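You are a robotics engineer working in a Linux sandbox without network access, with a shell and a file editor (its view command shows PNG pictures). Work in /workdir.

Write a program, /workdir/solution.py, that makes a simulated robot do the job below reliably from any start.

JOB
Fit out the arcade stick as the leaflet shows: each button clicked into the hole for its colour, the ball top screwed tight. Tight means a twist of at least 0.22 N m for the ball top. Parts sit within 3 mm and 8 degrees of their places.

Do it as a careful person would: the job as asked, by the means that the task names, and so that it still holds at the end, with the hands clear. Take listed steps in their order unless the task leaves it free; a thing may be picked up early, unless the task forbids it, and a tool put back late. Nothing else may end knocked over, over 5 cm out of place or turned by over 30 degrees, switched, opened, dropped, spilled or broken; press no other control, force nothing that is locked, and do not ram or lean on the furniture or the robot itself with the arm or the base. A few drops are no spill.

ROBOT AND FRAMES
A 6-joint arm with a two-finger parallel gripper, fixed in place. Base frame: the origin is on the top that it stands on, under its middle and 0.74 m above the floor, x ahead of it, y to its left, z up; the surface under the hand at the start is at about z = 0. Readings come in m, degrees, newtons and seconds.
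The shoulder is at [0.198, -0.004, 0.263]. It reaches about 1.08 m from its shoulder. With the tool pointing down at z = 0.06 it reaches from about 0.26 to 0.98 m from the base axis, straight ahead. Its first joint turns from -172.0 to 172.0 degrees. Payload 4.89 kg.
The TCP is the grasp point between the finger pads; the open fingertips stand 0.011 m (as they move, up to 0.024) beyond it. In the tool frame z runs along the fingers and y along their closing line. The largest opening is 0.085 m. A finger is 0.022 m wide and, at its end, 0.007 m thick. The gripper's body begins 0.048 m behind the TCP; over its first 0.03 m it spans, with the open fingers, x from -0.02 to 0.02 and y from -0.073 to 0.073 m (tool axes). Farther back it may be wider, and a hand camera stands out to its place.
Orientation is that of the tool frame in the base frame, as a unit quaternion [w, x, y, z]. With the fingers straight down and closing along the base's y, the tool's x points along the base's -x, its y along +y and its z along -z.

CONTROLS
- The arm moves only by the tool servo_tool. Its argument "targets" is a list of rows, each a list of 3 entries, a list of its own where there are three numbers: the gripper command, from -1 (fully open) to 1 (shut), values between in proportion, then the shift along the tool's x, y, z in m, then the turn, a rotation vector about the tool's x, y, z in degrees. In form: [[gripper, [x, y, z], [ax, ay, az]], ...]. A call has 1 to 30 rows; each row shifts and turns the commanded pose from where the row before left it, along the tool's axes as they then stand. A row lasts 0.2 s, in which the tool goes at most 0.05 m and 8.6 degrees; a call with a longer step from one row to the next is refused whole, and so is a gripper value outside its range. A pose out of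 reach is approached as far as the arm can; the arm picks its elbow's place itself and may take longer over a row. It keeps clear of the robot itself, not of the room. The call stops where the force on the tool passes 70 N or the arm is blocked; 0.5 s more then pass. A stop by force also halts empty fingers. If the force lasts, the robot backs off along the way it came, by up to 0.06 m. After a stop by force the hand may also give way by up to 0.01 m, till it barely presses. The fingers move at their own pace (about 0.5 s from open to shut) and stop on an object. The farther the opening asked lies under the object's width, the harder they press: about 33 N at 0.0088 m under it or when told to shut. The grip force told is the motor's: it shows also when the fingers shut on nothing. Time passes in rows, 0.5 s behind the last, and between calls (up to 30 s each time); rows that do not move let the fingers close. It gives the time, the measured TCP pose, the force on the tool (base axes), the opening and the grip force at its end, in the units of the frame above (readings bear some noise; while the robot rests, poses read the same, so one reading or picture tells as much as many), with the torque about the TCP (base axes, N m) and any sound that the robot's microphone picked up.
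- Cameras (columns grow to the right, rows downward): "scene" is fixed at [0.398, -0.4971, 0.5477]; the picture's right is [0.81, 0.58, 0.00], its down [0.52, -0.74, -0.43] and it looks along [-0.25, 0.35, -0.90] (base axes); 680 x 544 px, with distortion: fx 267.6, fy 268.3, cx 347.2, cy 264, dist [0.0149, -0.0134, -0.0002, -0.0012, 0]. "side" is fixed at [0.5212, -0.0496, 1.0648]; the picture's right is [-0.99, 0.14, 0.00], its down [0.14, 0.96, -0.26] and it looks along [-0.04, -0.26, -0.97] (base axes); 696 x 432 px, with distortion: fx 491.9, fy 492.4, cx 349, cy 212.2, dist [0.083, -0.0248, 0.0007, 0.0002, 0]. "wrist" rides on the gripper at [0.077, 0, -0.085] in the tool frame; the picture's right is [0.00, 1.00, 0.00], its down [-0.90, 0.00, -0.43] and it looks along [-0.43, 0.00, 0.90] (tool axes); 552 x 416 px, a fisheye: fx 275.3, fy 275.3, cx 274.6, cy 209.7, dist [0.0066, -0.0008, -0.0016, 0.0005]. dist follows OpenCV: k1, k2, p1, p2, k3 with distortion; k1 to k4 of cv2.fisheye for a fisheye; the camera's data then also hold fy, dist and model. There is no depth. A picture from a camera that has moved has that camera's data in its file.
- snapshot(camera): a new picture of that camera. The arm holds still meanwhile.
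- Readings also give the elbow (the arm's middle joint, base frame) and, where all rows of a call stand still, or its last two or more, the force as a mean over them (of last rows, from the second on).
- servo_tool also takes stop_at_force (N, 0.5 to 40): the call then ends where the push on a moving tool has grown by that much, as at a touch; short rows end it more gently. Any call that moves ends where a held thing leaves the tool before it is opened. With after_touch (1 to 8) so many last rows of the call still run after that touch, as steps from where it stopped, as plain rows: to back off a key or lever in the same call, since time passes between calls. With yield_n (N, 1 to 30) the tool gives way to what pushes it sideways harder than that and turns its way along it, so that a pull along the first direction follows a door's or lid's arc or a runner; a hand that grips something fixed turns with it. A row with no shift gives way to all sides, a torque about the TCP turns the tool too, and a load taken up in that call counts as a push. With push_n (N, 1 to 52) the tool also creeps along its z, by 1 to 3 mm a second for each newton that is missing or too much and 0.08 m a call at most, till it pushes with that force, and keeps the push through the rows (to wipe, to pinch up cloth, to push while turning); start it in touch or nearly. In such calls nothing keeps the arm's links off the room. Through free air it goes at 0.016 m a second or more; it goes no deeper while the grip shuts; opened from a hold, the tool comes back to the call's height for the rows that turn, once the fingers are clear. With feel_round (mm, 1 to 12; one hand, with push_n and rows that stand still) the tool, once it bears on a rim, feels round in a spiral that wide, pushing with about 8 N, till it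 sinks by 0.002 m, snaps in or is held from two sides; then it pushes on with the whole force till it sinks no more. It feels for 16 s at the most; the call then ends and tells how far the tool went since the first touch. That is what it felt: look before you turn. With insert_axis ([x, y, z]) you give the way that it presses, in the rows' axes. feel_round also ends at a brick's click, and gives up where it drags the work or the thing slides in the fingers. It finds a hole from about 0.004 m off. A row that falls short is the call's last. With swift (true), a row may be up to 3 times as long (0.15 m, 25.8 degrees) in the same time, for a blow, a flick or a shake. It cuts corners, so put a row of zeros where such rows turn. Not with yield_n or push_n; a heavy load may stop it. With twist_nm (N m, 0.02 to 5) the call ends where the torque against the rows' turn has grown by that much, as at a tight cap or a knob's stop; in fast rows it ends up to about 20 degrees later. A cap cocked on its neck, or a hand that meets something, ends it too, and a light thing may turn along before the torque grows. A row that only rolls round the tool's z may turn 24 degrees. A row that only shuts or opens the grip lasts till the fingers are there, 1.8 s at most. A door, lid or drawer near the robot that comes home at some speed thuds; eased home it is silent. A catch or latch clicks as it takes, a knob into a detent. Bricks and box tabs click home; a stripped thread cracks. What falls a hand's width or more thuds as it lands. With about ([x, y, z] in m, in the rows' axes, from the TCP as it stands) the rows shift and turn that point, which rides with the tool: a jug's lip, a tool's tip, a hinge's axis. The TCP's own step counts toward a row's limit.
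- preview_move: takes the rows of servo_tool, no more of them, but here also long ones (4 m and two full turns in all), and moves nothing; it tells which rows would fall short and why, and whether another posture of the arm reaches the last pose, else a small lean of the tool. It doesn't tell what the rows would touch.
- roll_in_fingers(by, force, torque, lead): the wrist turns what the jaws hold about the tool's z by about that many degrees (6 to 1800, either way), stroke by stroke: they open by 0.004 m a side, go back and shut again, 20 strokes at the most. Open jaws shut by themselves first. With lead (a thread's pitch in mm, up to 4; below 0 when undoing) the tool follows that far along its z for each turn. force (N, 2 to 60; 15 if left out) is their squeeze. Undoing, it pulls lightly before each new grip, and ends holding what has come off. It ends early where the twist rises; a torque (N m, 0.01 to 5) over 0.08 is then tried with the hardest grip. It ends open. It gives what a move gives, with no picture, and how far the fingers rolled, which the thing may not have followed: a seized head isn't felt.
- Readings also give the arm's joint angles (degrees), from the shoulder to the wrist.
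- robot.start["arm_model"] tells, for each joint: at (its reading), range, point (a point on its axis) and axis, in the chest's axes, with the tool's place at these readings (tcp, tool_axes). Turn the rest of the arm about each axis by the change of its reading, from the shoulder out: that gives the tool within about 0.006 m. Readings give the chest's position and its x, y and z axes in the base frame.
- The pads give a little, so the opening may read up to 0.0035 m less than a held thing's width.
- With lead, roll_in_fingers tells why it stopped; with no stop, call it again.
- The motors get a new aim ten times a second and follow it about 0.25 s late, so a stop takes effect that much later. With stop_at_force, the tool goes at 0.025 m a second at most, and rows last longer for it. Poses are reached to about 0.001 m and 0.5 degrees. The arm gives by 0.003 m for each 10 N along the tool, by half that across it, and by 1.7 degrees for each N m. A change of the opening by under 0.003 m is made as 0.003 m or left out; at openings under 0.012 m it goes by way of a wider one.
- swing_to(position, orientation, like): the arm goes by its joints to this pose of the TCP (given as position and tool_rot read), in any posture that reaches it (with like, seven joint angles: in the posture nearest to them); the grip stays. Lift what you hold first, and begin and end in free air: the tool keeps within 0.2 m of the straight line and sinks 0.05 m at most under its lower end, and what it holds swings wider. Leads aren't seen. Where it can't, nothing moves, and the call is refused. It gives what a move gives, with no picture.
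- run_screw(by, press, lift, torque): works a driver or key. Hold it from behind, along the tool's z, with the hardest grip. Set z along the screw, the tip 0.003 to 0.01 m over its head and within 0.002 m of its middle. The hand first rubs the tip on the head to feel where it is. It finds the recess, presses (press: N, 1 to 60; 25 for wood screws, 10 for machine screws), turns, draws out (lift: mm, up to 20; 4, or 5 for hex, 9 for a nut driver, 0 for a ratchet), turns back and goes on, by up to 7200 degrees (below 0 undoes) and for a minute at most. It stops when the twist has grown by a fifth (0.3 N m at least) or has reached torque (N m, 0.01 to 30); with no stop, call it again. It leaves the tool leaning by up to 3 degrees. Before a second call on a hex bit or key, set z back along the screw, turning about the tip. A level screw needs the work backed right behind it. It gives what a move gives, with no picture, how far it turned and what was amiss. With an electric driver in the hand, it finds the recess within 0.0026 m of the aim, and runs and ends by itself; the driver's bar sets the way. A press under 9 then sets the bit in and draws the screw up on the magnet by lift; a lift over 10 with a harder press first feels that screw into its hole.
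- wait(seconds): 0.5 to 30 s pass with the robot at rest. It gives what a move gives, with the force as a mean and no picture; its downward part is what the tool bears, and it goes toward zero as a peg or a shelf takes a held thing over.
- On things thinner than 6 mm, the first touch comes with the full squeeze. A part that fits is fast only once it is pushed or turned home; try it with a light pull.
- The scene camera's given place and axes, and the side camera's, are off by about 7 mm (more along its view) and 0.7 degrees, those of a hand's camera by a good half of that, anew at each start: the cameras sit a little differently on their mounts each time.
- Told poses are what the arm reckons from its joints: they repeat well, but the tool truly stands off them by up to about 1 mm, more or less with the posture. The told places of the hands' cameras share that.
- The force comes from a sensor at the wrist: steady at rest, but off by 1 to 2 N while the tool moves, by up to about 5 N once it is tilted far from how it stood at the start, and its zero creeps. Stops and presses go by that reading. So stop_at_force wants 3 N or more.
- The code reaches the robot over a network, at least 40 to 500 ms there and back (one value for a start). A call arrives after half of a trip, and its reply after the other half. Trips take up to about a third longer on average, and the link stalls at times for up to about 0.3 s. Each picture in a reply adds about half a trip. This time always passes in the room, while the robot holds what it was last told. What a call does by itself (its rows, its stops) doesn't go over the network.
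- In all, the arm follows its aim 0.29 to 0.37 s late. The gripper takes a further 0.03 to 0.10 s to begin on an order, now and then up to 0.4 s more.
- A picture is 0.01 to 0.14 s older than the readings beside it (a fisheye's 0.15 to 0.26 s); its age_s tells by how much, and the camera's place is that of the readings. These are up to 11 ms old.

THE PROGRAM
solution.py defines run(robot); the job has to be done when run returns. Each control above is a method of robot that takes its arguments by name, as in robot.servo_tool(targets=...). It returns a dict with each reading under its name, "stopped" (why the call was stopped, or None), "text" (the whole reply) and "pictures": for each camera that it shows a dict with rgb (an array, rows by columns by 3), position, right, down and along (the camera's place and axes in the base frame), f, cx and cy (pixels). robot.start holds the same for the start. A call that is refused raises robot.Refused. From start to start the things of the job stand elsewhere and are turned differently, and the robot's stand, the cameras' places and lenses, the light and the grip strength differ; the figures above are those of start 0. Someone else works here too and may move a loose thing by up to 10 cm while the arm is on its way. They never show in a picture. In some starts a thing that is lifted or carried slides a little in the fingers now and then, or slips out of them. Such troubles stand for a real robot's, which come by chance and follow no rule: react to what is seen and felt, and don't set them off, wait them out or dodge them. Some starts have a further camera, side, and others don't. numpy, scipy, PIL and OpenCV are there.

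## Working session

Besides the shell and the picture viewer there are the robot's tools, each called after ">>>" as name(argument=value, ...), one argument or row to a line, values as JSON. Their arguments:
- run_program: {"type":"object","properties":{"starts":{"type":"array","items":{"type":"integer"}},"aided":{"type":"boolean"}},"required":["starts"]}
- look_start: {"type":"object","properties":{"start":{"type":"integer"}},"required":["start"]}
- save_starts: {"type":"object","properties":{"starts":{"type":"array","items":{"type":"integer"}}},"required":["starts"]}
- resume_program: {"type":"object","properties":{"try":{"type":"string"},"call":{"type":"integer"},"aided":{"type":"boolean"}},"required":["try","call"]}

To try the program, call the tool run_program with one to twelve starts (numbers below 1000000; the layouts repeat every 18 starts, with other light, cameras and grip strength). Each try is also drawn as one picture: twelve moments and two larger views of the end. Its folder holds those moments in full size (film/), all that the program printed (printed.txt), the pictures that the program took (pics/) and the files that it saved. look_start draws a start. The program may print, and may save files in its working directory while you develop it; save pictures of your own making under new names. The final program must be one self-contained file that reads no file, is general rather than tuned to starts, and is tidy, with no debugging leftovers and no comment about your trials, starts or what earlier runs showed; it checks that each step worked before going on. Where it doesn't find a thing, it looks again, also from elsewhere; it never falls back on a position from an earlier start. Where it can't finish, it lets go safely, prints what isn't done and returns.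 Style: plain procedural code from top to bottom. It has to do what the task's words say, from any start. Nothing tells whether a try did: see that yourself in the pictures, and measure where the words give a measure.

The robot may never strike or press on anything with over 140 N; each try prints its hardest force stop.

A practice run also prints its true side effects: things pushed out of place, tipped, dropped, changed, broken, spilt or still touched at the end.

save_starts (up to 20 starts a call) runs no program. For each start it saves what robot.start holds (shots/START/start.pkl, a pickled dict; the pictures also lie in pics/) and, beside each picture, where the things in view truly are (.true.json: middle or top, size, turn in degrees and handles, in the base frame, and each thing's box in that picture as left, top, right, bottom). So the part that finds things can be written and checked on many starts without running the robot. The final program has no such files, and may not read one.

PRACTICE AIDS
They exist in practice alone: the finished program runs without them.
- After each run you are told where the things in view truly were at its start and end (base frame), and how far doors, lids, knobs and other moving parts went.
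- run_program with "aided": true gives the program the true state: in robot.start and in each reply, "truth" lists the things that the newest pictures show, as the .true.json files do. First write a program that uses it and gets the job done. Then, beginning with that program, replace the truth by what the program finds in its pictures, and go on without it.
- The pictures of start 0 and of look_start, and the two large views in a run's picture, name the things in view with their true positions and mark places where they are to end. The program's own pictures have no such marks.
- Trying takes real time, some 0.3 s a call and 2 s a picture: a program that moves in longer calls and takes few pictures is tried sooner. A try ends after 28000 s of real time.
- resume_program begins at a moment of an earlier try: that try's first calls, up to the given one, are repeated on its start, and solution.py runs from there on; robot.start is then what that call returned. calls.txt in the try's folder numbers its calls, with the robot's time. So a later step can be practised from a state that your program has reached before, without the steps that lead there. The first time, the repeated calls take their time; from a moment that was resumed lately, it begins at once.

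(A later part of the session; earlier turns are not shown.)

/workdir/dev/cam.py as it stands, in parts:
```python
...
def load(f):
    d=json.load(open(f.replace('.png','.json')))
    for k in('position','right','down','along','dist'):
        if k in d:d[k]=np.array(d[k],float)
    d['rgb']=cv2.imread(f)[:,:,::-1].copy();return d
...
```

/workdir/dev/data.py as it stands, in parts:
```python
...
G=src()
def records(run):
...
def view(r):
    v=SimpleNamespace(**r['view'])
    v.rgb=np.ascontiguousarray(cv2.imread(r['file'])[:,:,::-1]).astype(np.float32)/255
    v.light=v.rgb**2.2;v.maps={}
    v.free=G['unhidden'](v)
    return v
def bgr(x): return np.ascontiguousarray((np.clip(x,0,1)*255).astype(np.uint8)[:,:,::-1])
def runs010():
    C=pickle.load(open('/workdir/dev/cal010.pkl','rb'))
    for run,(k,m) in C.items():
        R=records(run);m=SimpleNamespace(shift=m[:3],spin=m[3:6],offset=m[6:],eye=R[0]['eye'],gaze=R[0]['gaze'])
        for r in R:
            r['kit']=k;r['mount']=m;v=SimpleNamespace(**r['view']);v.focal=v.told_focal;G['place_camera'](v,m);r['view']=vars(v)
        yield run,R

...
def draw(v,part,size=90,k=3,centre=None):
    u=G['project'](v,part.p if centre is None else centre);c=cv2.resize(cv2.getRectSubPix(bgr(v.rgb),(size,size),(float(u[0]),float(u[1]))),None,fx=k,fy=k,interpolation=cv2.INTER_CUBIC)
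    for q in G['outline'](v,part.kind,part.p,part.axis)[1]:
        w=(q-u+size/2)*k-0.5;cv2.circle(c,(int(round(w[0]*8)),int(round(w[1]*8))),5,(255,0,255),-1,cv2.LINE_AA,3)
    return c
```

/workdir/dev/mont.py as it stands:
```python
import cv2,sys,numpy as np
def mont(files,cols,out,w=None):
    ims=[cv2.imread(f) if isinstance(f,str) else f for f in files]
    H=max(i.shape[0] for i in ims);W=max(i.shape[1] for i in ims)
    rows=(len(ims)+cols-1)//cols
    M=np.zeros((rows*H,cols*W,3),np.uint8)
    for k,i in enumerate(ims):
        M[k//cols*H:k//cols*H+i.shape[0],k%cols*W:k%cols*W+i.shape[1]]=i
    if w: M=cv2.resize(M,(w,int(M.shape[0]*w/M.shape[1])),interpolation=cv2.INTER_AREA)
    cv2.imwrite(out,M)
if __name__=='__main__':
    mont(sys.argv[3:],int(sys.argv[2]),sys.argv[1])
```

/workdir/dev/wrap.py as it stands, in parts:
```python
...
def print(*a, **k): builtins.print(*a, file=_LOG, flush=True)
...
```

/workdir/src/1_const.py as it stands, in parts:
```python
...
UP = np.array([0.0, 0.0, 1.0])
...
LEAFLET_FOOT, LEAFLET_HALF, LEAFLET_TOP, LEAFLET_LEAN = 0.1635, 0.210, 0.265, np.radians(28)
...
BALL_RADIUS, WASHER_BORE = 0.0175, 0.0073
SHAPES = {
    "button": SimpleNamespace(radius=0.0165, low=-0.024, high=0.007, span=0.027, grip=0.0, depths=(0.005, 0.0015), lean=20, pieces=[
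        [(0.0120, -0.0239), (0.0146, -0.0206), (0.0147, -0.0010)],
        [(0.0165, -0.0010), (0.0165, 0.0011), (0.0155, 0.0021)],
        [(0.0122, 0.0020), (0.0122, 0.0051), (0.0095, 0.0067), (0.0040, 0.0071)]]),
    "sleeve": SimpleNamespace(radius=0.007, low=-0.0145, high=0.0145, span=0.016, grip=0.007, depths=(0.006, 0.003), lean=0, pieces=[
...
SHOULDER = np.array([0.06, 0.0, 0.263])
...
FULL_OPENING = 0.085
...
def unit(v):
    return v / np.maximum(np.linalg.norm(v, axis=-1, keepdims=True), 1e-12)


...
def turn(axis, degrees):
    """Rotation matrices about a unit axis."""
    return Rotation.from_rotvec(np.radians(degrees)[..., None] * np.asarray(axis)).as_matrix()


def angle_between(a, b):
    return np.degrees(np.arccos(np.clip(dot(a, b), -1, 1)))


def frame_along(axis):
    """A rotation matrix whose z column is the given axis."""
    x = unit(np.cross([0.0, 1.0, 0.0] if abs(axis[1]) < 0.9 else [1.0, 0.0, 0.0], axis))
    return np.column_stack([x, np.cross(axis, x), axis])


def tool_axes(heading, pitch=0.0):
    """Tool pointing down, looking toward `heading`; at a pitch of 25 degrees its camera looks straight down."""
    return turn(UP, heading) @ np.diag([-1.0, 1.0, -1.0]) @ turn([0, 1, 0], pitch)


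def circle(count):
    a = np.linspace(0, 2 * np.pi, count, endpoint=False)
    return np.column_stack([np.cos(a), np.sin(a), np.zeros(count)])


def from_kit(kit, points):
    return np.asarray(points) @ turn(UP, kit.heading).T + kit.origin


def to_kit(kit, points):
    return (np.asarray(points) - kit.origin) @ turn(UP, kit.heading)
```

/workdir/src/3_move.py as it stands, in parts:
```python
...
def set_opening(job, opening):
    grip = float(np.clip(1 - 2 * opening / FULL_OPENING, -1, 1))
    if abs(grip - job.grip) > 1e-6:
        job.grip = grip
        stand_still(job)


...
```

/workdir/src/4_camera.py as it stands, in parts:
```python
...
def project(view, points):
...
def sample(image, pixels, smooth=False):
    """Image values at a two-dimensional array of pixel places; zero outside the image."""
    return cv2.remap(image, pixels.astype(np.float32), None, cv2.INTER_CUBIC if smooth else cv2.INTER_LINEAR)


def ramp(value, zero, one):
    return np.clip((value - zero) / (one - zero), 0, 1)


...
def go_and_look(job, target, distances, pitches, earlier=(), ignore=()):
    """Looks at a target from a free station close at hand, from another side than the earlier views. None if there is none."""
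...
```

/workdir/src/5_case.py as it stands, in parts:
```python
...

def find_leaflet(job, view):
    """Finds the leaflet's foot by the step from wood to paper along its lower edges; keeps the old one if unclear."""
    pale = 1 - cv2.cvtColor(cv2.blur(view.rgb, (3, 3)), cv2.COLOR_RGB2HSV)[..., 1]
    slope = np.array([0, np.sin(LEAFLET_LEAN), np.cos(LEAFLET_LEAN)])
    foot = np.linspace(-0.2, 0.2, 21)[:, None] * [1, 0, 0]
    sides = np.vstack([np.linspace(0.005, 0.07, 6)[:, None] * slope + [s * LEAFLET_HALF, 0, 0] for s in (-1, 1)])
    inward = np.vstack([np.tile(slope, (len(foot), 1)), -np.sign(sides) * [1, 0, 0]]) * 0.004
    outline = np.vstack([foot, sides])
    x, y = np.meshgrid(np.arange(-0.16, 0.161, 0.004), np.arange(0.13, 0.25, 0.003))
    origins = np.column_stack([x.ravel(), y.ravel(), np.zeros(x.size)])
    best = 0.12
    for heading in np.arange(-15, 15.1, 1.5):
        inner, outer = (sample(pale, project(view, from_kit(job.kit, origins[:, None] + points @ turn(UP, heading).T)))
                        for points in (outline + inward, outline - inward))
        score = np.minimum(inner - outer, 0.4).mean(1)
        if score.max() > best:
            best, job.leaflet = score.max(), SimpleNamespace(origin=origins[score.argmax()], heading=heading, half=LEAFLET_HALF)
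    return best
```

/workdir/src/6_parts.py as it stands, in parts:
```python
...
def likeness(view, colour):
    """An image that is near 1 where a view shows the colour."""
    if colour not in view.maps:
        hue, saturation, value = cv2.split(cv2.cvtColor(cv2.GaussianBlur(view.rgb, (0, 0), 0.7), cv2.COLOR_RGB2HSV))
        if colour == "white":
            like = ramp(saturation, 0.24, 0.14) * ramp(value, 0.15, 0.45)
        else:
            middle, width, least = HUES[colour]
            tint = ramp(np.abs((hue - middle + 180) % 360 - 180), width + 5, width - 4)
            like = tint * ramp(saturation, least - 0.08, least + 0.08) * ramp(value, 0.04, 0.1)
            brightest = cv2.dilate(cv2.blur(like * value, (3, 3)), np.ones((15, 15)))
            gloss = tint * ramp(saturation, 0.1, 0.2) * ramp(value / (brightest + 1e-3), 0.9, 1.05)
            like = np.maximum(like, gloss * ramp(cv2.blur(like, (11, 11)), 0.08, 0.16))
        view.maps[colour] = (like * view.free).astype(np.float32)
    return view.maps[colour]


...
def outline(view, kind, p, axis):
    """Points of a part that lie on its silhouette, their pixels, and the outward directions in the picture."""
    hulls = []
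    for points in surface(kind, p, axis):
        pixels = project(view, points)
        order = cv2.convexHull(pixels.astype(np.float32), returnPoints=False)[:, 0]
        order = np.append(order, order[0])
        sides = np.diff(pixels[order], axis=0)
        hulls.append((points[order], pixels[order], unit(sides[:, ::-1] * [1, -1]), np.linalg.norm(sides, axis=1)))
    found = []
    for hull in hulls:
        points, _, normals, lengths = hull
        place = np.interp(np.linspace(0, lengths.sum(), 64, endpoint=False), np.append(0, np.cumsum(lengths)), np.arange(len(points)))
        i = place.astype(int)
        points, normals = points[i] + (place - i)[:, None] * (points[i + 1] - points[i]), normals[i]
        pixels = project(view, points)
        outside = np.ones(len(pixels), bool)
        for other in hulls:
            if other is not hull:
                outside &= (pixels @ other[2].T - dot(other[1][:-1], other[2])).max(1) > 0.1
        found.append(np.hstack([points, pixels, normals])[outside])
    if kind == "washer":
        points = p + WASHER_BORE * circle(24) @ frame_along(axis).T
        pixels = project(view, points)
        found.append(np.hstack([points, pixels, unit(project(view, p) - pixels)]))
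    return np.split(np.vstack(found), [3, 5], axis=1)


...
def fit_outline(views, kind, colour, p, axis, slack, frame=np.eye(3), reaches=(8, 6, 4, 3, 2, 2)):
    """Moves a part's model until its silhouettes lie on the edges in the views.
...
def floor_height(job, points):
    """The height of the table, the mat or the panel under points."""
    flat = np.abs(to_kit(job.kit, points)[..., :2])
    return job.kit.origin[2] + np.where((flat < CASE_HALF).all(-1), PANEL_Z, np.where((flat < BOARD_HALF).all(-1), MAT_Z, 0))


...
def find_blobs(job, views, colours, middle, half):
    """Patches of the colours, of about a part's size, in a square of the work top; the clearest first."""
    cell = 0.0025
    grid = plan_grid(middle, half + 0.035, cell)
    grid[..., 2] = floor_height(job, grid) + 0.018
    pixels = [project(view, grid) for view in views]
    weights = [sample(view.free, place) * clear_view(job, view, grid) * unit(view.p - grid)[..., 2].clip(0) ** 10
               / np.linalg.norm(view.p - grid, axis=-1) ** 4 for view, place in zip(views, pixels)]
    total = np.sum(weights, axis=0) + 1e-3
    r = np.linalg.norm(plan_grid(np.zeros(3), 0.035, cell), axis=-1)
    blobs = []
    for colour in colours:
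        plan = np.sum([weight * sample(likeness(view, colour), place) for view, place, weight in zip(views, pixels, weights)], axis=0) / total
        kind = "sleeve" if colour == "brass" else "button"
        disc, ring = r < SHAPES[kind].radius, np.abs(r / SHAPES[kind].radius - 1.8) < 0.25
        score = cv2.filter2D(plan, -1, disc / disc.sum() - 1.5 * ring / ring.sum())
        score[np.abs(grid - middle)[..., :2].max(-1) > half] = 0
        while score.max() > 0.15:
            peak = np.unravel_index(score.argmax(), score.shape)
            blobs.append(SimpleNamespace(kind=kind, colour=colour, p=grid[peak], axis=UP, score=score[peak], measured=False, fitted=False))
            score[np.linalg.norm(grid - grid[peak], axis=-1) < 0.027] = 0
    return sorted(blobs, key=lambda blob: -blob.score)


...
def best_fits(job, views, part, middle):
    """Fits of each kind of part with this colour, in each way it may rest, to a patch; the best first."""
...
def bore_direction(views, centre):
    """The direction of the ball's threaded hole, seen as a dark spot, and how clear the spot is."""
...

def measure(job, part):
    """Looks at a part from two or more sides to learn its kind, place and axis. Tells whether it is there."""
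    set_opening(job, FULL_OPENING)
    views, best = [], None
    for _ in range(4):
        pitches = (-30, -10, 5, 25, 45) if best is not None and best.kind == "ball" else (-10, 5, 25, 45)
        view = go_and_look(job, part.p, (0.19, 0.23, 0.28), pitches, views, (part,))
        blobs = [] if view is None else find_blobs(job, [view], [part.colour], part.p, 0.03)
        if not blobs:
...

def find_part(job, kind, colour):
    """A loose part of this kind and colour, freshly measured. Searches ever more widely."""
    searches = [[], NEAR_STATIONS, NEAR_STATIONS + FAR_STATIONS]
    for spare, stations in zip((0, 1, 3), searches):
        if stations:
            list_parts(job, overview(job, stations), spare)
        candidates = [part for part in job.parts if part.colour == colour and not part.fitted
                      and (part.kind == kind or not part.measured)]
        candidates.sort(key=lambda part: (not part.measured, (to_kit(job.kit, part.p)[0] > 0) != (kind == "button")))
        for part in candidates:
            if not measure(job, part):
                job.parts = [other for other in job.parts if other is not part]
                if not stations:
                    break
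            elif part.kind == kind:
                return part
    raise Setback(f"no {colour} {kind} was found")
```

```bash
cd /workdir && cat > /tmp/a.py <<'E'
from data import *
R=records('/workdir/runs/012_start36')
ims=[]
for i,r in enumerate(R):
    v=view(r);w=[t for t in r['truth'] if 'washer' in t['name']][0]
    part=SimpleNamespace(kind='washer',p=np.array(w['centre'])+[0,0,.001],axis=G['UP'])
    c=draw(v,part,130,2);cv2.putText(c,f"{i} {r['tag'][-16:]}",(3,14),0,0.5,(0,255,255));ims.append(c)
import mont;mont.mont(ims[:18],6,'/tmp/m.png')
E
dev/py /tmp/a.py
```

```text
(no output)
```

View /tmp/m.png

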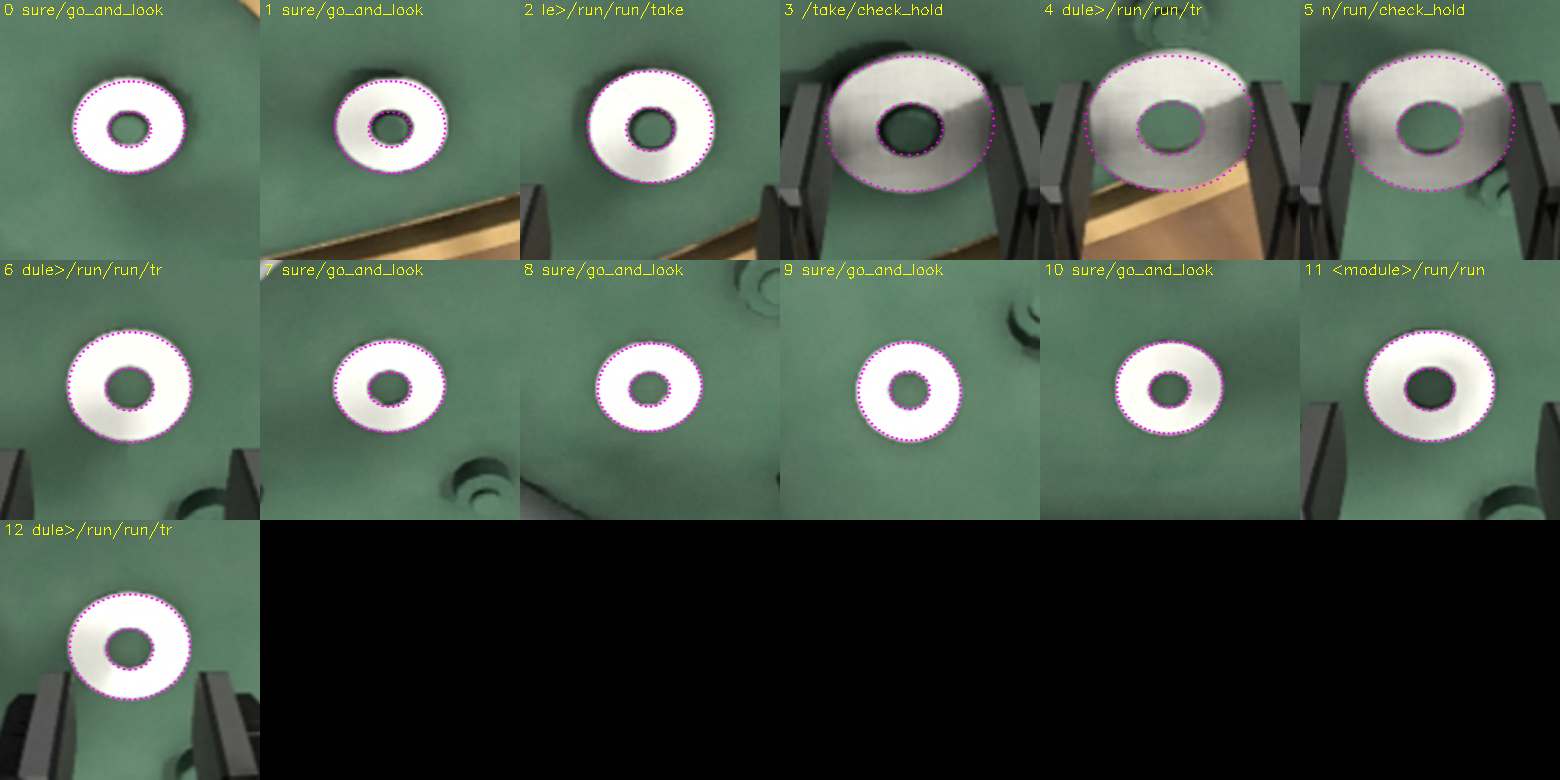

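```bash
cd /workdir && cat > /tmp/a.py <<'E'
from data import *
R=records('/workdir/runs/011_start47')
ims=[]
k=R[-1]['kit'];m=R[-1]['mount']
for r in R[:7]:
    print(r['tag'])
    v=view(r);G['place_camera'](v,m);c=bgr(v.rgb)
    sl=np.array([0,np.sin(np.radians(28)),np.cos(np.radians(28))])
    P=np.vstack([np.linspace(-.21,.21,30)[:,None]*[1,0,0]]+[np.linspace(0,.3,20)[:,None]*sl+[s*.21,0,0] for s in (-1,1)])+[0,.1635,0]
    for q in G['project'](v,G['from_kit'](k,P)): cv2.circle(c,(int(q[0]),int(q[1])),1,(255,0,255),-1)
    ims.append(c)
import mont;mont.mont(ims[1:7],3,'/tmp/m.png')
E
dev/py /tmp/a.py
```

```text
<module>/run/run/find_case
run/run/overview/go_and_look
run/run/overview/go_and_look
run/run/overview/go_and_look
<module>/run/run/calibrate
<module>/run/run/calibrate
<module>/run/run/calibrate
```

View /tmp/m.png

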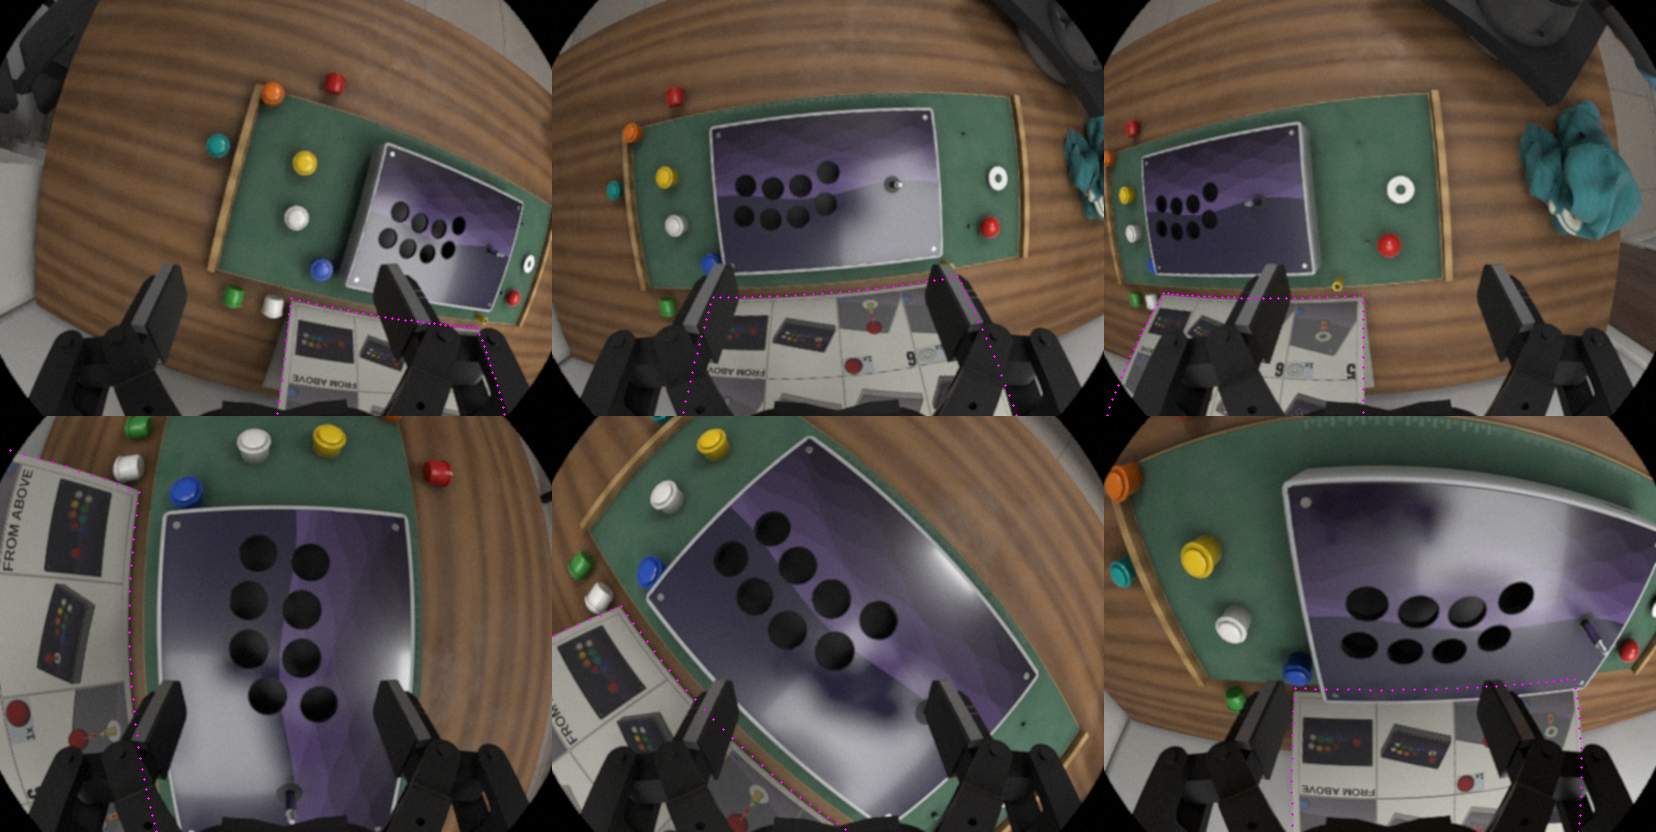

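```bash
cd /workdir && python3 - <<'E'
s=open('src/5_case.py').read()
i=s.index('def find_leaflet')
s=s[:i]+'''def find_leaflet(job, views):
    """Finds the leaflet's foot by the step from wood to paper along its lower edges; keeps the old one if unclear."""
    pale = [1 - cv2.cvtColor(cv2.blur(view.rgb, (3, 3)), cv2.COLOR_RGB2HSV)[..., 1] for view in views]
    slope = np.array([0, np.sin(LEAFLET_LEAN), np.cos(LEAFLET_LEAN)])
    foot = np.linspace(-0.2, 0.2, 21)[:, None] * [1, 0, 0]
    sides = np.vstack([np.linspace(0.003, 0.03, 6)[:, None] * slope + [s * LEAFLET_HALF, 0, 0] for s in (-1, 1)])
    edge, inward = np.vstack([foot, sides]), np.vstack([np.tile(slope, (len(foot), 1)), -np.sign(sides) * [1, 0, 0]])
    best = SimpleNamespace(origin=np.array([0, 0.19, 0]), heading=0.0, half=LEAFLET_HALF)
    for cell, counts, width in ((0.005, (32, 12, 8), 0.005), (0.001, (7, 7, 4), 0.002)):
        x, y = np.meshgrid(np.arange(-counts[0], counts[0] + 1), np.arange(-counts[1], counts[1] + 1))
        origins = best.origin + cell * np.column_stack([x.ravel(), y.ravel(), np.zeros(x.size)])
        headings = best.heading + 400 * cell * np.arange(-counts[2], counts[2] + 1)
        score = np.zeros((len(headings), len(origins)))
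        for i, heading in enumerate(headings):
            for view, image in zip(views, pale):
                inner, outer = (project(view, from_kit(job.kit, origins[:, None] + (edge + s * inward) @ turn(UP, heading).T))
                                for s in (width, -width))
                step = np.minimum(sample(image, inner) - sample(image, outer), 0.4)
                score[i] += np.mean(step * sample(view.free, inner) * sample(view.free, outer), axis=1) / len(views)
        i, j = np.unravel_index(score.argmax(), score.shape)
        best.origin, best.heading = origins[j], headings[i]
    if score.max() > 0.05:
        job.leaflet = best
    return score.max()  # DEV
'''
open('src/5_case.py','w').write(s+'\n\n')
E
cat > dev/t_leaf.py <<'E'
from data import *
import time
def allruns():
    for run,R in runs010(): yield run,R
    for run in sorted(glob.glob('/workdir/runs/011_*')):
        R=records(run);k,m=R[-1]['kit'],R[-1]['mount']
        for r in R:
            r['kit']=k;v=SimpleNamespace(**r['view']);G['place_camera'](v,m);r['view']=vars(v)
        yield run,R
if __name__=='__main__':
  for run,R in allruns():
    V=[r for r in R if 'overview' in r['tag']][:3]
    job=SimpleNamespace(kit=V[0]['kit'],leaflet=None)
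    t=time.time();s=G['find_leaflet'](job,[view(r) for r in V])
    L=[t for r in R for t in r['truth'] if t['name']=='leaflet'][0]
    print(run[-8:],len(V),round(s,2),job.leaflet and (job.leaflet.origin+[0,.0965,0]-G['to_kit'](job.kit,L['centre']))[:2]*1e3,job.leaflet and job.leaflet.heading,round(time.time()-t,1))
E
dev/py dev/t_leaf.py
```

```text
Traceback (most recent call last):
  File "/workdir/dev/t_leaf.py", line 13, in <module>
    job=SimpleNamespace(kit=V[0]['kit'],leaflet=None)
                            ~^^^
IndexError: list index out of range
```

```bash
cd /workdir && cat > /tmp/a.py <<'E'
from data import *
for run,R in runs010():
    print([r['tag'] for r in R][:16]);break
E
dev/py /tmp/a.py
```

```text
['find', 'over', 'over', 'over', 'calib', 'calib', 'calib', 'calib', 'calib', 'calib', 'calib', 'calib', ('close', 'dust washer', (np.float64(0.255), np.float64(0.91), np.float64(0.02))), ('close', 'dust washer', (np.float64(0.255), np.float64(0.91), np.float64(0.02))), ('close', 'ball top', (np.float64(0.187), np.float64(0.836), np.float64(0.024))), ('close', 'ball top', (np.float64(0.187), np.float64(0.836), np.float64(0.024)))]
```

```bash
cd /workdir && sed -i "s/if 'overview' in r\['tag'\]/if 'over' in r['tag']/" dev/t_leaf.py && dev/py dev/t_leaf.py
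```

```text
_start19 3 0.09 [1.7841 0.3147] 0.0 0.5
_start20 3 0.12 [3.116  0.2263] 0.0 0.5
_start21 3 0.11 [ 0.9287 -0.7477] 0.0 0.5
_start22 3 0.13 [1.3416 1.351 ] 0.0 0.5
_start24 3 0.12 [ 3.7061 -0.7608] 0.0 0.5
_start25 3 0.11 [2.9889 1.1851] 0.0 0.5
_start26 3 0.11 [4.3275 1.2816] 0.4 0.5
_start29 3 0.07 [2.2682 0.4991] 0.0 0.5
_start30 3 0.13 [0.458  0.4996] 0.0 0.5
_start31 3 0.11 [4.2934 1.1052] 0.4 0.5
_start33 3 0.1 [3.961  0.1952] 0.0 0.5
_start34 3 0.12 [ 2.684  -0.3197] 0.0 0.5
_start36 3 0.12 [ 2.9342 -0.0425] 0.0 0.5
_start42 3 0.1 [0.2762 0.0224] 0.0 0.5
_start47 3 0.07 [44.6438  0.4327] 0.0 0.4
```

```bash
cd /workdir && python3 - <<'E'
s=open('src/5_case.py').read()
s=s.replace('''    sides = np.vstack([np.linspace(0.003, 0.03, 6)[:, None] * slope + [s * LEAFLET_HALF, 0, 0] for s in (-1, 1)])
''','''    sides = np.vstack([np.linspace(0.005, 0.14, 10)[:, None] * way + [s * LEAFLET_HALF, 0, 0] for s in (-1, 1) for way in (slope, [0, 1, 0])])
''')
s=s.replace("if score.max() > 0.05:","if score.max() > 0.03:")
open('src/5_case.py','w').write(s)
E
dev/py dev/t_leaf.py
```

```text
_start19 3 0.06 [ 0.7841 -0.6853] 0.0 0.7
_start20 3 0.08 [ 0.116  -0.7737] 0.0 0.8
_start21 3 0.08 [ 0.9287 -0.7477] 0.0 0.8
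_start22 3 0.1 [0.3416 1.351 ] 0.0 0.8
_start24 3 0.08 [-0.2939 -0.7608] 0.0 0.8
_start25 3 0.09 [0.9889 1.1851] 0.0 0.8
_start26 3 0.08 [1.3275 1.2816] 0.4 0.8
_start29 3 0.06 [1.2682 0.4991] 0.0 0.8
_start30 3 0.1 [-0.542   0.4996] 0.0 0.8
_start31 3 0.07 [2.2934 1.1052] 0.4 0.8
_start33 3 0.07 [ 0.961  -0.8048] 0.0 0.8
_start34 3 0.08 [-0.316  -0.3197] -0.4 0.8
_start36 3 0.08 [-1.0658 -0.0425] -0.4 0.8
_start42 3 0.07 [-0.7238  0.0224] 0.0 0.8
_start47 3 0.06 [0.6438 0.4327] 0.0 0.8
```

```bash
cd /workdir && cat dev/t_meas.py dev/t_blob.py
```

```text
from data import *
from mont import mont
import time
globals().update(G)
S=pickle.load(open('set010.pkl','rb'));t0=time.time();ims=[];rows=[]
for s in S:
    kind,colour=kc(s['name']);t=s['truth'];V=[view(r) for r in s['recs']];r=s['recs'][0]
    job=SimpleNamespace(kit=r['kit'],leaflet=r['leaflet'],parts=[]);c=np.array(t['centre'])
    B=[find_blobs(job,v,[colour],c,0.03) for v in([V[0]],[V[1]],V)]
    if not all(B): print('no blob',s['run'][-2:],s['name'],[len(b) for b in B]);continue
    fits=best_fits(job,V,SimpleNamespace(colour=colour),B[2][0].p);b=fits[0]
    rival=max([f.score for f in fits if f.kind!=b.kind or angle_between(f.axis,b.axis)>25],default=0)
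    sh=SHAPES[kind];err=(b.p+(sh.low+sh.high)/2*b.axis-c)*1e3;tilt=angle_between(b.axis,UP)
    if kind=='ball' and t['tilt']>0:
        d,cl=bore_direction(V,b.p);print('   ball',s['run'][-2:],round((b.p[2]+sh.low-floor_height(job,b.p))*1e3,2),angle_between(-d,UP).round(),round(cl,2))
    rows.append([b.score,b.least,b.score-rival,min(x[0].score for x in B)])
    if b.kind!=kind or abs(err).max()>1.5 or abs(tilt-t['tilt'])>3 or b.least<0.5 or b.score-rival<0.06:
        print(s['run'][-2:],s['name'],b.kind,err.round(1),round(tilt),t['tilt'],np.round(rows[-1],2));ims+=[draw(v,b) for v in V]
print(time.time()-t0,np.percentile(rows,[0,5,50],axis=0))
mont(ims,6,'a.png')
from data import *
import time
globals().update(G)
for run,R in runs010():
    V=[view(r) for r in R if r['tag']=='over'];job=SimpleNamespace(kit=R[-1]['kit'],leaflet=R[-1]['leaflet'])
    T={}
    for r in R:
        if r['tag'][0]=='close': T[r['tag']]=1
    t=time.time();B=find_blobs(job,V,["white",*HUES],job.kit.origin,0.5);t=time.time()-t
    hit=[];o=[]
    for tag in T:
        k,c=kc(tag[1]);b=[b for b in B if b.colour==c and np.linalg.norm(b.p[:2]-tag[2][:2])<0.025]
        o.append('%s %.2f/%d'%(tag[1][:3],b[0].score,np.linalg.norm(b[0].p[:2]-tag[2][:2])*1e3) if b else tag[1][:3]+' MISSING');hit+=b[:1]
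    print(run[-2:],round(t,1),' '.join(o))
    print('    false',[(b.colour,round(b.score,2),to_kit(job.kit,b.p)[:2].round(2).tolist()) for b in B if not any(b is h for h in hit) and b.score>0.3],len(B)-len(hit))
```

```bash
cd /workdir && python3 - <<'E'
s=open('src/6_parts.py').read()
s=s.replace('''            like = ramp(saturation, 0.24, 0.14) * ramp(value, 0.15, 0.45)
''','''            like = ramp(saturation, 0.24, 0.14) * ramp(value, 0.12, 0.35)
            brightest = cv2.dilate(cv2.blur(like * value * view.free, (5, 5)), np.ones((41, 41)))
            like *= 0.35 + 0.65 * ramp(value / (brightest + 1e-3), 0.65, 0.85)
''')
s=s.replace('''        kind = "sleeve" if colour == "brass" else "button"
''','''        if colour == "white":
            plan = cv2.morphologyEx(ramp(plan, 0.25, 0.85), cv2.MORPH_CLOSE, (r[10:-10, 10:-10] < 0.011).astype(np.uint8))
        kind = "sleeve" if colour == "brass" else "button"
''')
open('src/6_parts.py','w').write(s)
E
cd dev && ./py t_blob.py | cut -c1-260; ./py t_meas.py; cat > /tmp/a.py <<'E'
from data import *
globals().update(G)
for run,idx,c in (('011_start42',(53,54,55,59,60),[0.6018,-0.1804,0.08]),('012_start36',(7,8,9,10),[0.801,-0.304,0.01])):
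    R=records('/workdir/runs/'+run);r=R[idx[0]];job=SimpleNamespace(kit=r['kit'],leaflet=r['leaflet'],parts=[]);c=np.array(c)
    V=[view(R[i]) for i in idx]
    for v in V: print([((b.p-c).round(3),b.score.round(2)) for b in find_blobs(job,[v],['white'],c,0.03)])
    for a in range(len(V)-1):
        f=best_fits(job,V[a:a+2],SimpleNamespace(colour='white'),c+[.002,.002,0]);print(f[0].kind,f[0].p-c,np.round([x.score for x in f[:3]],2),f[0].least)
E
./py /tmp/a.py
```

```text
19 1.1 dus 1.00/2 bal 0.97/0 sha 0.82/0 blu 0.99/0 yel 0.98/1 red 0.96/2 gre 0.88/0 ora 0.98/2 whi 0.82/1 whi 0.88/1 tea 0.91/3
    false [('white', np.float64(0.58), [-0.13, -0.1]), ('white', np.float64(0.53), [-0.13, -0.11]), ('white', np.float64(0.5), [-0.27, 0.23]), ('white', np.float64(0.45), [-0.3, 0.38]), ('white', np.float64(0.43), [-0.2, 0.21]), ('white', np.float64(0.42), [-0
20 1.0 bal 0.99/0 dus 1.00/2 sha 0.91/0 blu 0.92/0 ora 0.79/0 gre 0.90/0 yel 0.88/2 whi 0.94/1 tea 0.98/1 whi 0.95/0 red 0.99/2
    false [('white', np.float64(0.59), [-0.41, 0.49]), ('white', np.float64(0.51), [0.14, 0.1]), ('white', np.float64(0.5), [-0.14, -0.09]), ('white', np.float64(0.48), [-0.25, 0.38]), ('white', np.float64(0.44), [0.15, -0.08]), ('white', np.float64(0.43), [-0
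21 1.0 dus 1.00/0 bal 0.96/1 sha 0.86/1 blu 0.96/0 red 0.84/1 whi 0.81/1 ora 0.87/2 tea 0.99/1 gre 0.98/1 yel 0.97/0 whi 0.86/2
    false [('white', np.float64(0.47), [0.13, 0.09]), ('white', np.float64(0.47), [-0.36, -0.29]), ('white', np.float64(0.35), [-0.36, 0.39]), ('white', np.float64(0.34), [0.14, 0.1]), ('white', np.float64(0.34), [0.43, -0.42]), ('white', np.float64(0.31), [-0
22 1.0 bal 0.99/1 dus 1.00/2 sha 0.97/1 blu 0.97/0 yel 0.93/1 whi 0.76/2 gre 0.89/1 tea 0.96/1 red 0.99/2 ora 0.99/2 whi 0.91/2
    false [('white', np.float64(0.69), [0.23, 0.39]), ('white', np.float64(0.5), [0.31, 0.38]), ('white', np.float64(0.44), [0.32, -0.42]), ('white', np.float64(0.43), [-0.14, -0.1]), ('white', np.float64(0.41), [-0.33, 0.38]), ('white', np.float64(0.4), [0.13
24 1.1 dus 1.00/0 bal 0.95/1 sha 0.92/0 blu 1.00/0 tea 0.98/0 yel 0.95/1 red 0.78/0 gre 0.97/0 whi 0.77/3 whi 0.79/1 ora 0.98/2
    false [('white', np.float64(0.56), [-0.29, -0.2]), ('white', np.float64(0.54), [-0.14, -0.09]), ('white', np.float64(0.51), [-0.3, -0.24]), ('white', np.float64(0.5), [-0.01, -0.08]), ('white', np.float64(0.47), [-0.04, -0.08]), ('white', np.float64(0.45),
25 1.0 dus 1.00/3 sha 0.92/1 bal 0.98/2 yel 0.94/1 red 0.84/1 blu 0.85/1 ora 0.89/0 gre 0.96/0 tea 0.97/1 whi 0.82/1 whi 0.87/2
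    false [('white', np.float64(0.52), [-0.14, -0.1]), ('white', np.float64(0.47), [0.13, 0.1]), ('white', np.float64(0.47), [-0.41, 0.47]), ('white', np.float64(0.45), [0.03, -0.1]), ('white', np.float64(0.45), [-0.28, 0.38]), ('white', np.float64(0.42), [0.0
26 1.0 dus 1.00/1 bal 0.97/1 sha 0.85/1 tea 0.94/0 blu 0.93/1 gre 0.92/1 yel 0.95/0 whi 0.83/2 red 0.96/2 whi 0.77/1 ora 0.99/1
    false [('white', np.float64(0.58), [-0.24, 0.38]), ('white', np.float64(0.47), [0.14, 0.1]), ('white', np.float64(0.43), [-0.35, -0.32]), ('white', np.float64(0.4), [-0.13, -0.1]), ('white', np.float64(0.4), [-0.43, 0.49]), ('white', np.float64(0.36), [-0.
29 1.0 dus 1.00/3 bal 0.96/2 sha 0.77/0 blu 0.89/1 red 0.97/0 whi 0.72/2 whi 0.83/1 yel 0.92/0 gre 0.90/1 ora 0.96/2 tea 0.93/2
    false [('white', np.float64(0.74), [-0.57, 0.08]), ('white', np.float64(0.64), [0.14, 0.08]), ('teal', np.float64(0.56), [-0.51, -0.07]), ('white', np.float64(0.45), [-0.11, -0.42]), ('white', np.float64(0.45), [0.1, -0.42]), ('white', np.float64(0.44), [0
30 1.0 dus 1.00/1 sha 0.95/0 bal 0.96/1 yel 0.96/0 blu 1.00/1 gre 0.98/2 red 0.93/5 ora 0.95/1 whi 0.87/3 whi 0.85/1 tea 0.95/1
    false [('white', np.float64(0.45), [-0.27, 0.39]), ('white', np.float64(0.4), [-0.14, -0.08]), ('white', np.float64(0.39), [0.13, 0.1]), ('white', np.float64(0.36), [0.06, -0.11]), ('white', np.float64(0.35), [-0.24, 0.38]), ('white', np.float64(0.33), [-0
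31 1.0 dus 1.00/4 bal 0.97/0 sha 0.84/4 yel 0.94/0 blu 0.98/0 red 0.76/0 gre 0.97/0 ora 0.95/1 tea 0.89/0 whi 0.90/3 whi 0.84/2
    false [('white', np.float64(0.49), [0.14, 0.1]), ('white', np.float64(0.48), [-0.23, 0.38]), ('white', np.float64(0.46), [-0.13, -0.09]), ('white', np.float64(0.43), [0.15, -0.09]), ('white', np.float64(0.4), [-0.27, 0.39]), ('white', np.float64(0.36), [-0
33 1.0 bal 0.93/1 dus 1.00/1 sha 0.82/1 blu 0.99/0 yel 0.84/2 whi 0.76/3 ora 0.89/1 whi 0.80/1 tea 0.99/2 gre 0.98/1 red 0.96/2
    false [('blue', np.float64(0.74), [-0.31, -0.45]), ('white', np.float64(0.68), [-0.08, -0.32]), ('white', np.float64(0.57), [-0.26, 0.38]), ('white', np.float64(0.47), [-0.19, -0.31]), ('white', np.float64(0.45), [0.32, -0.41]), ('white', np.float64(0.43),
34 1.0 dus 1.00/0 bal 0.98/0 sha 0.88/2 blu 0.98/1 gre 0.97/0 yel 0.94/1 whi 0.79/3 red 0.93/1 tea 0.94/1 ora 0.94/1 whi 0.81/0
    false [('white', np.float64(0.62), [-0.42, 0.5]), ('white', np.float64(0.57), [0.15, -0.08]), ('white', np.float64(0.53), [0.16, -0.07]), ('white', np.float64(0.49), [-0.25, 0.38]), ('white', np.float64(0.44), [-0.13, -0.09]), ('white', np.float64(0.39), [
19 green arcade button button [ 0.3 -0.2 -0.2] 87 84 [0.72 0.69 0.15 0.93]
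21 blue arcade button button [-0.4  0.   0.3] 0 0 [0.71 0.5  0.25 0.95]
   ball 24 1.38 147.0 0.42
24 ball top ball [0.1 0.5 0.4] 0 144 [0.97 0.91 0.35 0.99]
29 white arcade button button [-28.2  32.7  -5. ] 79 84 [0.25 0.35 0.01 0.52]
37.730268239974976 [[0.2514 0.3463 0.0051 0.4457]
 [0.6851 0.597  0.1524 0.5425]
 [0.9031 0.8342 0.3184 0.9293]]
[(array([ 0.   , -0.005, -0.002]), np.float64(0.49)), (array([ 0.028,  0.013, -0.002]), np.float64(0.19))]
[(array([-0.005,  0.   , -0.002]), np.float64(0.94))]
[(array([ 0.003,  0.008, -0.002]), np.float64(0.28))]
[(array([-0.005,  0.   , -0.002]), np.float64(0.79))]
[(array([ 0.003, -0.005, -0.002]), np.float64(0.49)), (array([-0.03 ,  0.003, -0.002]), np.float64(0.21)), (array([ 0.028,  0.013, -0.002]), np.float64(0.19))]
button [ 0.0001 -0.0003  0.0047] [0.85 0.56 0.44] 0.6967296110958927
button [ 0.0002 -0.0002  0.0048] [0.84 0.55 0.43] 0.6947293369972283
button [ 0.0003 -0.      0.0046] [0.86 0.48 0.45] 0.7046843238485698
button [ 0.0006 -0.      0.0048] [0.83 0.56 0.44] 0.6577344616717041
[(array([-0.01 ,  0.008,  0.016]), np.float64(1.0))]
[(array([0.008, 0.008, 0.016]), np.float64(1.0))]
[(array([-0.005, -0.005,  0.016]), np.float64(1.0))]
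[(array([0.01 , 0.003, 0.016]), np.float64(0.99))]
washer [-0.0003  0.0001 -0.0006] [1.07 0.45 0.45] 1.0076462860624311
washer [-0.0002  0.0003 -0.0005] [1.08 0.5  0.48] 1.0109557216328298
washer [-0.0003  0.0002 -0.0002] [1.07 0.52 0.52] 1.0259922080530564
```

```bash
cd /workdir && python3 - <<'E'
s=open('src/6_parts.py').read()
a=s.index('        if colour == "white":\n            plan = cv2.morph');b=s.index('        score[np.abs(grid - middle)')
s=s[:a]+'''        kind = "sleeve" if colour == "brass" else "button"
        patterns = [(r < SHAPES[kind].radius, np.abs(r / SHAPES[kind].radius - 1.8) < 0.25)]
        if colour == "white":
            plan = ramp(plan, 0.2, 0.9)
            patterns.append((np.abs(r - 0.0135) < 0.005, (np.abs(r - 0.027) < 0.002) | (r < 0.005)))
        score = np.max([cv2.filter2D(plan, -1, on / on.sum() - 1.5 * off / off.sum()) for on, off in patterns], axis=0)
'''+s[b:]
open('src/6_parts.py','w').write(s)
E
cd dev && sed -i "s/round(b.score,2),to_kit/float(round(b.score,2)),to_kit/" t_blob.py && ./py t_blob.py | cut -c1-200 | sed 's/[a-z]* [01].[0-9]*\/[0-9] /&/g' | grep -o "dus [0-9./]*\|whi [0-9./]*\|false.*\|MISSING" | tr '\n' ' ' | sed 's/dus/\ndus/g' | cut -c1-170; ./py t_meas.py; ./py /tmp/a.py | grep -v "^button\|^washer"
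```

```text
dus 0.98/0 whi 0.81/1 whi 0.87/1 false [('white', 0.47, [-0.27, 0.23]), ('white', 0.44, [-0.3, 0.38]), ('white', 0.41, [-0.2, 0.21]), ('white', 0.37, [0.14, -0.01]), ('wh
dus 0.98/0 whi 0.93/1 whi 0.94/0 false [('white', 0.59, [-0.41, 0.49]), ('white', 0.47, [-0.25, 0.38]), ('white', 0.43, [-0.28, 0.38]), ('white', 0.38, [-0.33, -0.31]), (
dus 0.97/0 whi 0.81/1 whi 0.85/2 false [('white', 0.44, [-0.36, -0.29]), ('white', 0.39, [-0.01, -0.08]), ('white', 0.36, [-0.36, 0.39]), ('white', 0.35, [-0.04, -0.08]),
dus 0.94/0 whi 0.76/2 whi 0.89/2 false [('white', 0.64, [0.23, 0.39]), ('white', 0.51, [0.31, 0.38]), ('white', 0.44, [0.32, -0.42]), ('white', 0.4, [-0.33, 0.38])] 23 
dus 0.98/0 whi 0.77/3 whi 0.78/1 false [('white', 0.57, [-0.3, -0.24]), ('white', 0.5, [-0.29, -0.2]), ('white', 0.48, [-0.01, -0.08]), ('white', 0.44, [-0.04, -0.08]), (
dus 0.96/3 whi 0.81/1 whi 0.86/2 false [('white', 0.49, [-0.41, 0.47]), ('white', 0.45, [-0.28, 0.38]), ('white', 0.38, [-0.3, 0.39]), ('brass', 0.38, [0.17, -0.14]), ('w
dus 0.96/1 whi 0.82/2 whi 0.76/1 false [('white', 0.57, [-0.24, 0.38]), ('white', 0.45, [-0.42, 0.49]), ('white', 0.39, [-0.35, -0.32]), ('white', 0.36, [-0.27, 0.39]), (
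dus 0.99/1 whi 0.72/2 whi 0.82/1 false [('white', 0.75, [-0.57, 0.08]), ('white', 0.74, [0.14, 0.08]), ('teal', 0.56, [-0.51, -0.07]), ('white', 0.45, [-0.11, -0.42]), ('
dus 0.96/1 whi 0.86/3 whi 0.84/1 false [('white', 0.43, [-0.27, 0.39]), ('white', 0.42, [-0.01, -0.08]), ('white', 0.37, [-0.04, -0.08]), ('white', 0.34, [-0.24, 0.38]), 
dus 0.98/0 whi 0.89/3 whi 0.83/2 false [('white', 0.47, [-0.23, 0.38]), ('white', 0.4, [-0.27, 0.39]), ('white', 0.36, [-0.41, 0.49]), ('white', 0.35, [-0.0, -0.09]), ('w
dus 0.96/1 whi 0.76/3 whi 0.80/1 false [('blue', 0.74, [-0.31, -0.45]), ('white', 0.68, [-0.08, -0.32]), ('white', 0.57, [-0.26, 0.38]), ('white', 0.45, [0.32, -0.41]), (
dus 0.96/0 whi 0.77/3 whi 0.81/0 false [('white', 0.7, [-0.42, 0.5]), ('white', 0.47, [-0.25, 0.38]), ('white', 0.39, [-0.28, 0.39]), ('white', 0.33, [0.49, -0.42]), ('wh
19 green arcade button button [ 0.3 -0.2 -0.2] 87 84 [0.72 0.69 0.15 0.93]
21 blue arcade button button [-0.4  0.   0.3] 0 0 [0.71 0.5  0.25 0.95]
   ball 24 1.38 147.0 0.42
24 ball top ball [0.1 0.5 0.4] 0 144 [0.97 0.91 0.35 0.99]
38.07093381881714 [[0.6022 0.4995 0.1107 0.4127]
 [0.6976 0.605  0.1524 0.5425]
 [0.9031 0.8342 0.3184 0.9203]]
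[(array([ 0.   , -0.007, -0.002]), np.float64(0.77))]
[(array([-0.005,  0.   , -0.002]), np.float64(0.9))]
[(array([ 0.003,  0.003, -0.002]), np.float64(0.65))]
[(array([-0.005,  0.   , -0.002]), np.float64(0.89))]
[(array([ 0.003, -0.007, -0.002]), np.float64(0.77))]
[(array([-0.01 ,  0.008,  0.016]), np.float64(0.84))]
[(array([0.008, 0.008, 0.016]), np.float64(0.85))]
[(array([-0.005, -0.002,  0.016]), np.float64(0.86))]
[(array([0.01 , 0.003, 0.016]), np.float64(0.83))]
```

```bash
cd /workdir && python3 - <<'E'
s=open('src/6_parts.py').read()
a=s.index('def measure(job');b=s.index('def find_part')
s=s[:a]+'''def crossing(eyes, points):
    """The point nearest to the lines from the eyes through the points."""
    across = [np.eye(3) - np.outer(way, way) + 0.003 * np.eye(3) for way in unit(np.subtract(points, eyes))]
    return np.linalg.solve(sum(across), sum(matrix @ point for matrix, point in zip(across, points)))


def measure(job, part):
    """Looks at a part from two or more sides to learn its kind, place and axis. Tells whether it is there."""
    set_opening(job, FULL_OPENING)
    views, patches, best = [], [], None
    for _ in range(4):
        pitches = (-30, -10, 5, 25, 45) if best is not None and best.kind == "ball" else (-10, 5, 25, 45)
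        view = go_and_look(job, part.p, (0.19, 0.23, 0.28), pitches, views, (part,))
        blobs = [] if view is None else find_blobs(job, [view], [part.colour], part.p, 0.03)
        if not blobs:
            break
        views.append(view)
        patches.append(blobs[0].p)
        if len(views) == 1:
            part.p, part.measured = blobs[0].p, False
            continue
        fits = best_fits(job, views, part, crossing([view.p for view in views], patches))
        best = fits[0]
        rivals = [fit.score for fit in fits if fit.kind != best.kind or angle_between(fit.axis, best.axis) > 25]
        sure = best.least > 0.5 and best.score > max(rivals, default=0) + 0.08
        if best.kind == "ball":
            bore, clearness = bore_direction(views, best.p)
            raised = best.p[2] + SHAPES["ball"].low - floor_height(job, best.p)
            print("ball", raised, bore, clearness)  # DEV
            if clearness > 0.25:
                best.axis = -bore
            elif raised > 0.0015 or job.ball_in_doubt:
                best.axis = unit((best.p - SHOULDER) * [-1, -1, 0])
            sure = sure and len(views) > 2 and (clearness > 0.25 or raised < 0.0009)
        if sure or best.score < 0.3:
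            break
    print("measure", part.colour, len(views), best and (best.kind, best.p, best.axis, np.round([best.least] + [fit.score for fit in fits[:3]], 2)))  # DEV
    if best is None or best.score < 0.5 or best.least < 0.3:
        return False
    part.kind, part.p, part.axis, part.measured = best.kind, best.p, best.axis, True
    return True


'''+s[b:]
s=s.replace('''        points = p + WASHER_BORE * circle(24) @ frame_along(axis).T''','''        points = p - 0.001 * axis + WASHER_BORE * circle(24) @ frame_along(axis).T''')
open('src/6_parts.py','w').write(s)
E
cat > /tmp/a.py <<'E'
from data import *
globals().update(G)
S=[s for s in pickle.load(open('/workdir/dev/set010.pkl','rb')) if 'washer' in s['name']]
VV=[([view(r) for r in s['recs']],s['recs'][0]['kit']) for s in S]
R=records('/workdir/runs/012_start36');H=[(view(R[i]),R[i]) for i in (3,4,5)]
for rad,th,bore in ((.019,.0002,.0073),(.019,.002,.0073),(.019,.002,.007),(.0192,.002,.007),(.0194,.002,.007),(.0194,.002,.0067),(.0196,.002,.007),(.0194,.001,.007)):
    G['SHAPES']['washer'].pieces=[[(rad,-th),(rad,0)]];G['WASHER_BORE']=bore
    E=[]
    for V,k in VV:
        c=from_kit(k,[-.28,0,.021]);f=fit_outline(V,'washer','white',c,UP,[.01]*3+[1e-5]*3);E.append([*(to_kit(k,f.p)-[-.28,0,.021])*1e3,f.score])
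    o=[]
    for v,r in H:
        p=v.told_p+r['mount'].offset-v.tool_axes@r['mount'].eye;h=r['held']
        f=fit_outline([v],'washer','white',p+v.tool_axes@h.offset,v.tool_axes@h.held_axis,[0.003,0.001,0.003,0.01,0.1,0.01],v.tool_axes)
        o.append([*(((f.p-p)@v.tool_axes-h.offset)[[0,2]]*1e3).round(1),f.score.round(2)])
    print(rad,th,bore,np.mean(E,0).round(2),np.std(E,0).round(2),np.ravel(o))
E
dev/py /tmp/a.py
```

```text
0.019 0.0002 0.0073 [ 0.2  -0.36  0.28  0.96] [0.16 0.24 0.23 0.05] [ 1.4  -3.4   0.83  0.8  -1.7   0.61  1.1  -2.9   0.7 ]
0.019 0.002 0.0073 [ 0.15 -0.32  0.67  0.86] [0.18 0.27 0.23 0.04] [ 0.7  -2.9   0.73  0.6  -2.4   0.71  0.4  -2.2   0.69]
0.019 0.002 0.007 [ 0.15 -0.32  0.58  0.81] [0.18 0.28 0.22 0.04] [ 0.4  -2.    0.67  0.4  -1.9   0.72  0.3  -1.8   0.7 ]
0.0192 0.002 0.007 [ 0.14 -0.29  0.32  0.73] [0.18 0.35 0.22 0.04] [-0.3  -1.1   0.66 -0.2  -1.1   0.72 -0.1  -1.2   0.71]
0.0194 0.002 0.007 [ 0.12 -0.24  0.02  0.65] [0.2  0.45 0.23 0.04] [-0.7  -0.4   0.7  -0.7  -0.5   0.72 -0.7  -0.3   0.72]
0.0194 0.002 0.0067 [ 0.11 -0.23 -0.16  0.62] [0.21 0.48 0.24 0.04] [-1.2   0.5   0.7  -0.5  -0.5   0.73 -0.8  -0.2   0.71]
0.0196 0.002 0.007 [ 0.1  -0.19 -0.3   0.59] [0.25 0.57 0.26 0.04] [-1.2   0.3   0.71 -1.1   0.2   0.73 -1.2   0.3   0.71]
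0.0194 0.001 0.007 [ 0.14 -0.27  0.02  0.73] [0.18 0.39 0.23 0.04] [ 0.2  -1.7   0.67  0.1  -1.3   0.68  0.1  -1.2   0.67]
```

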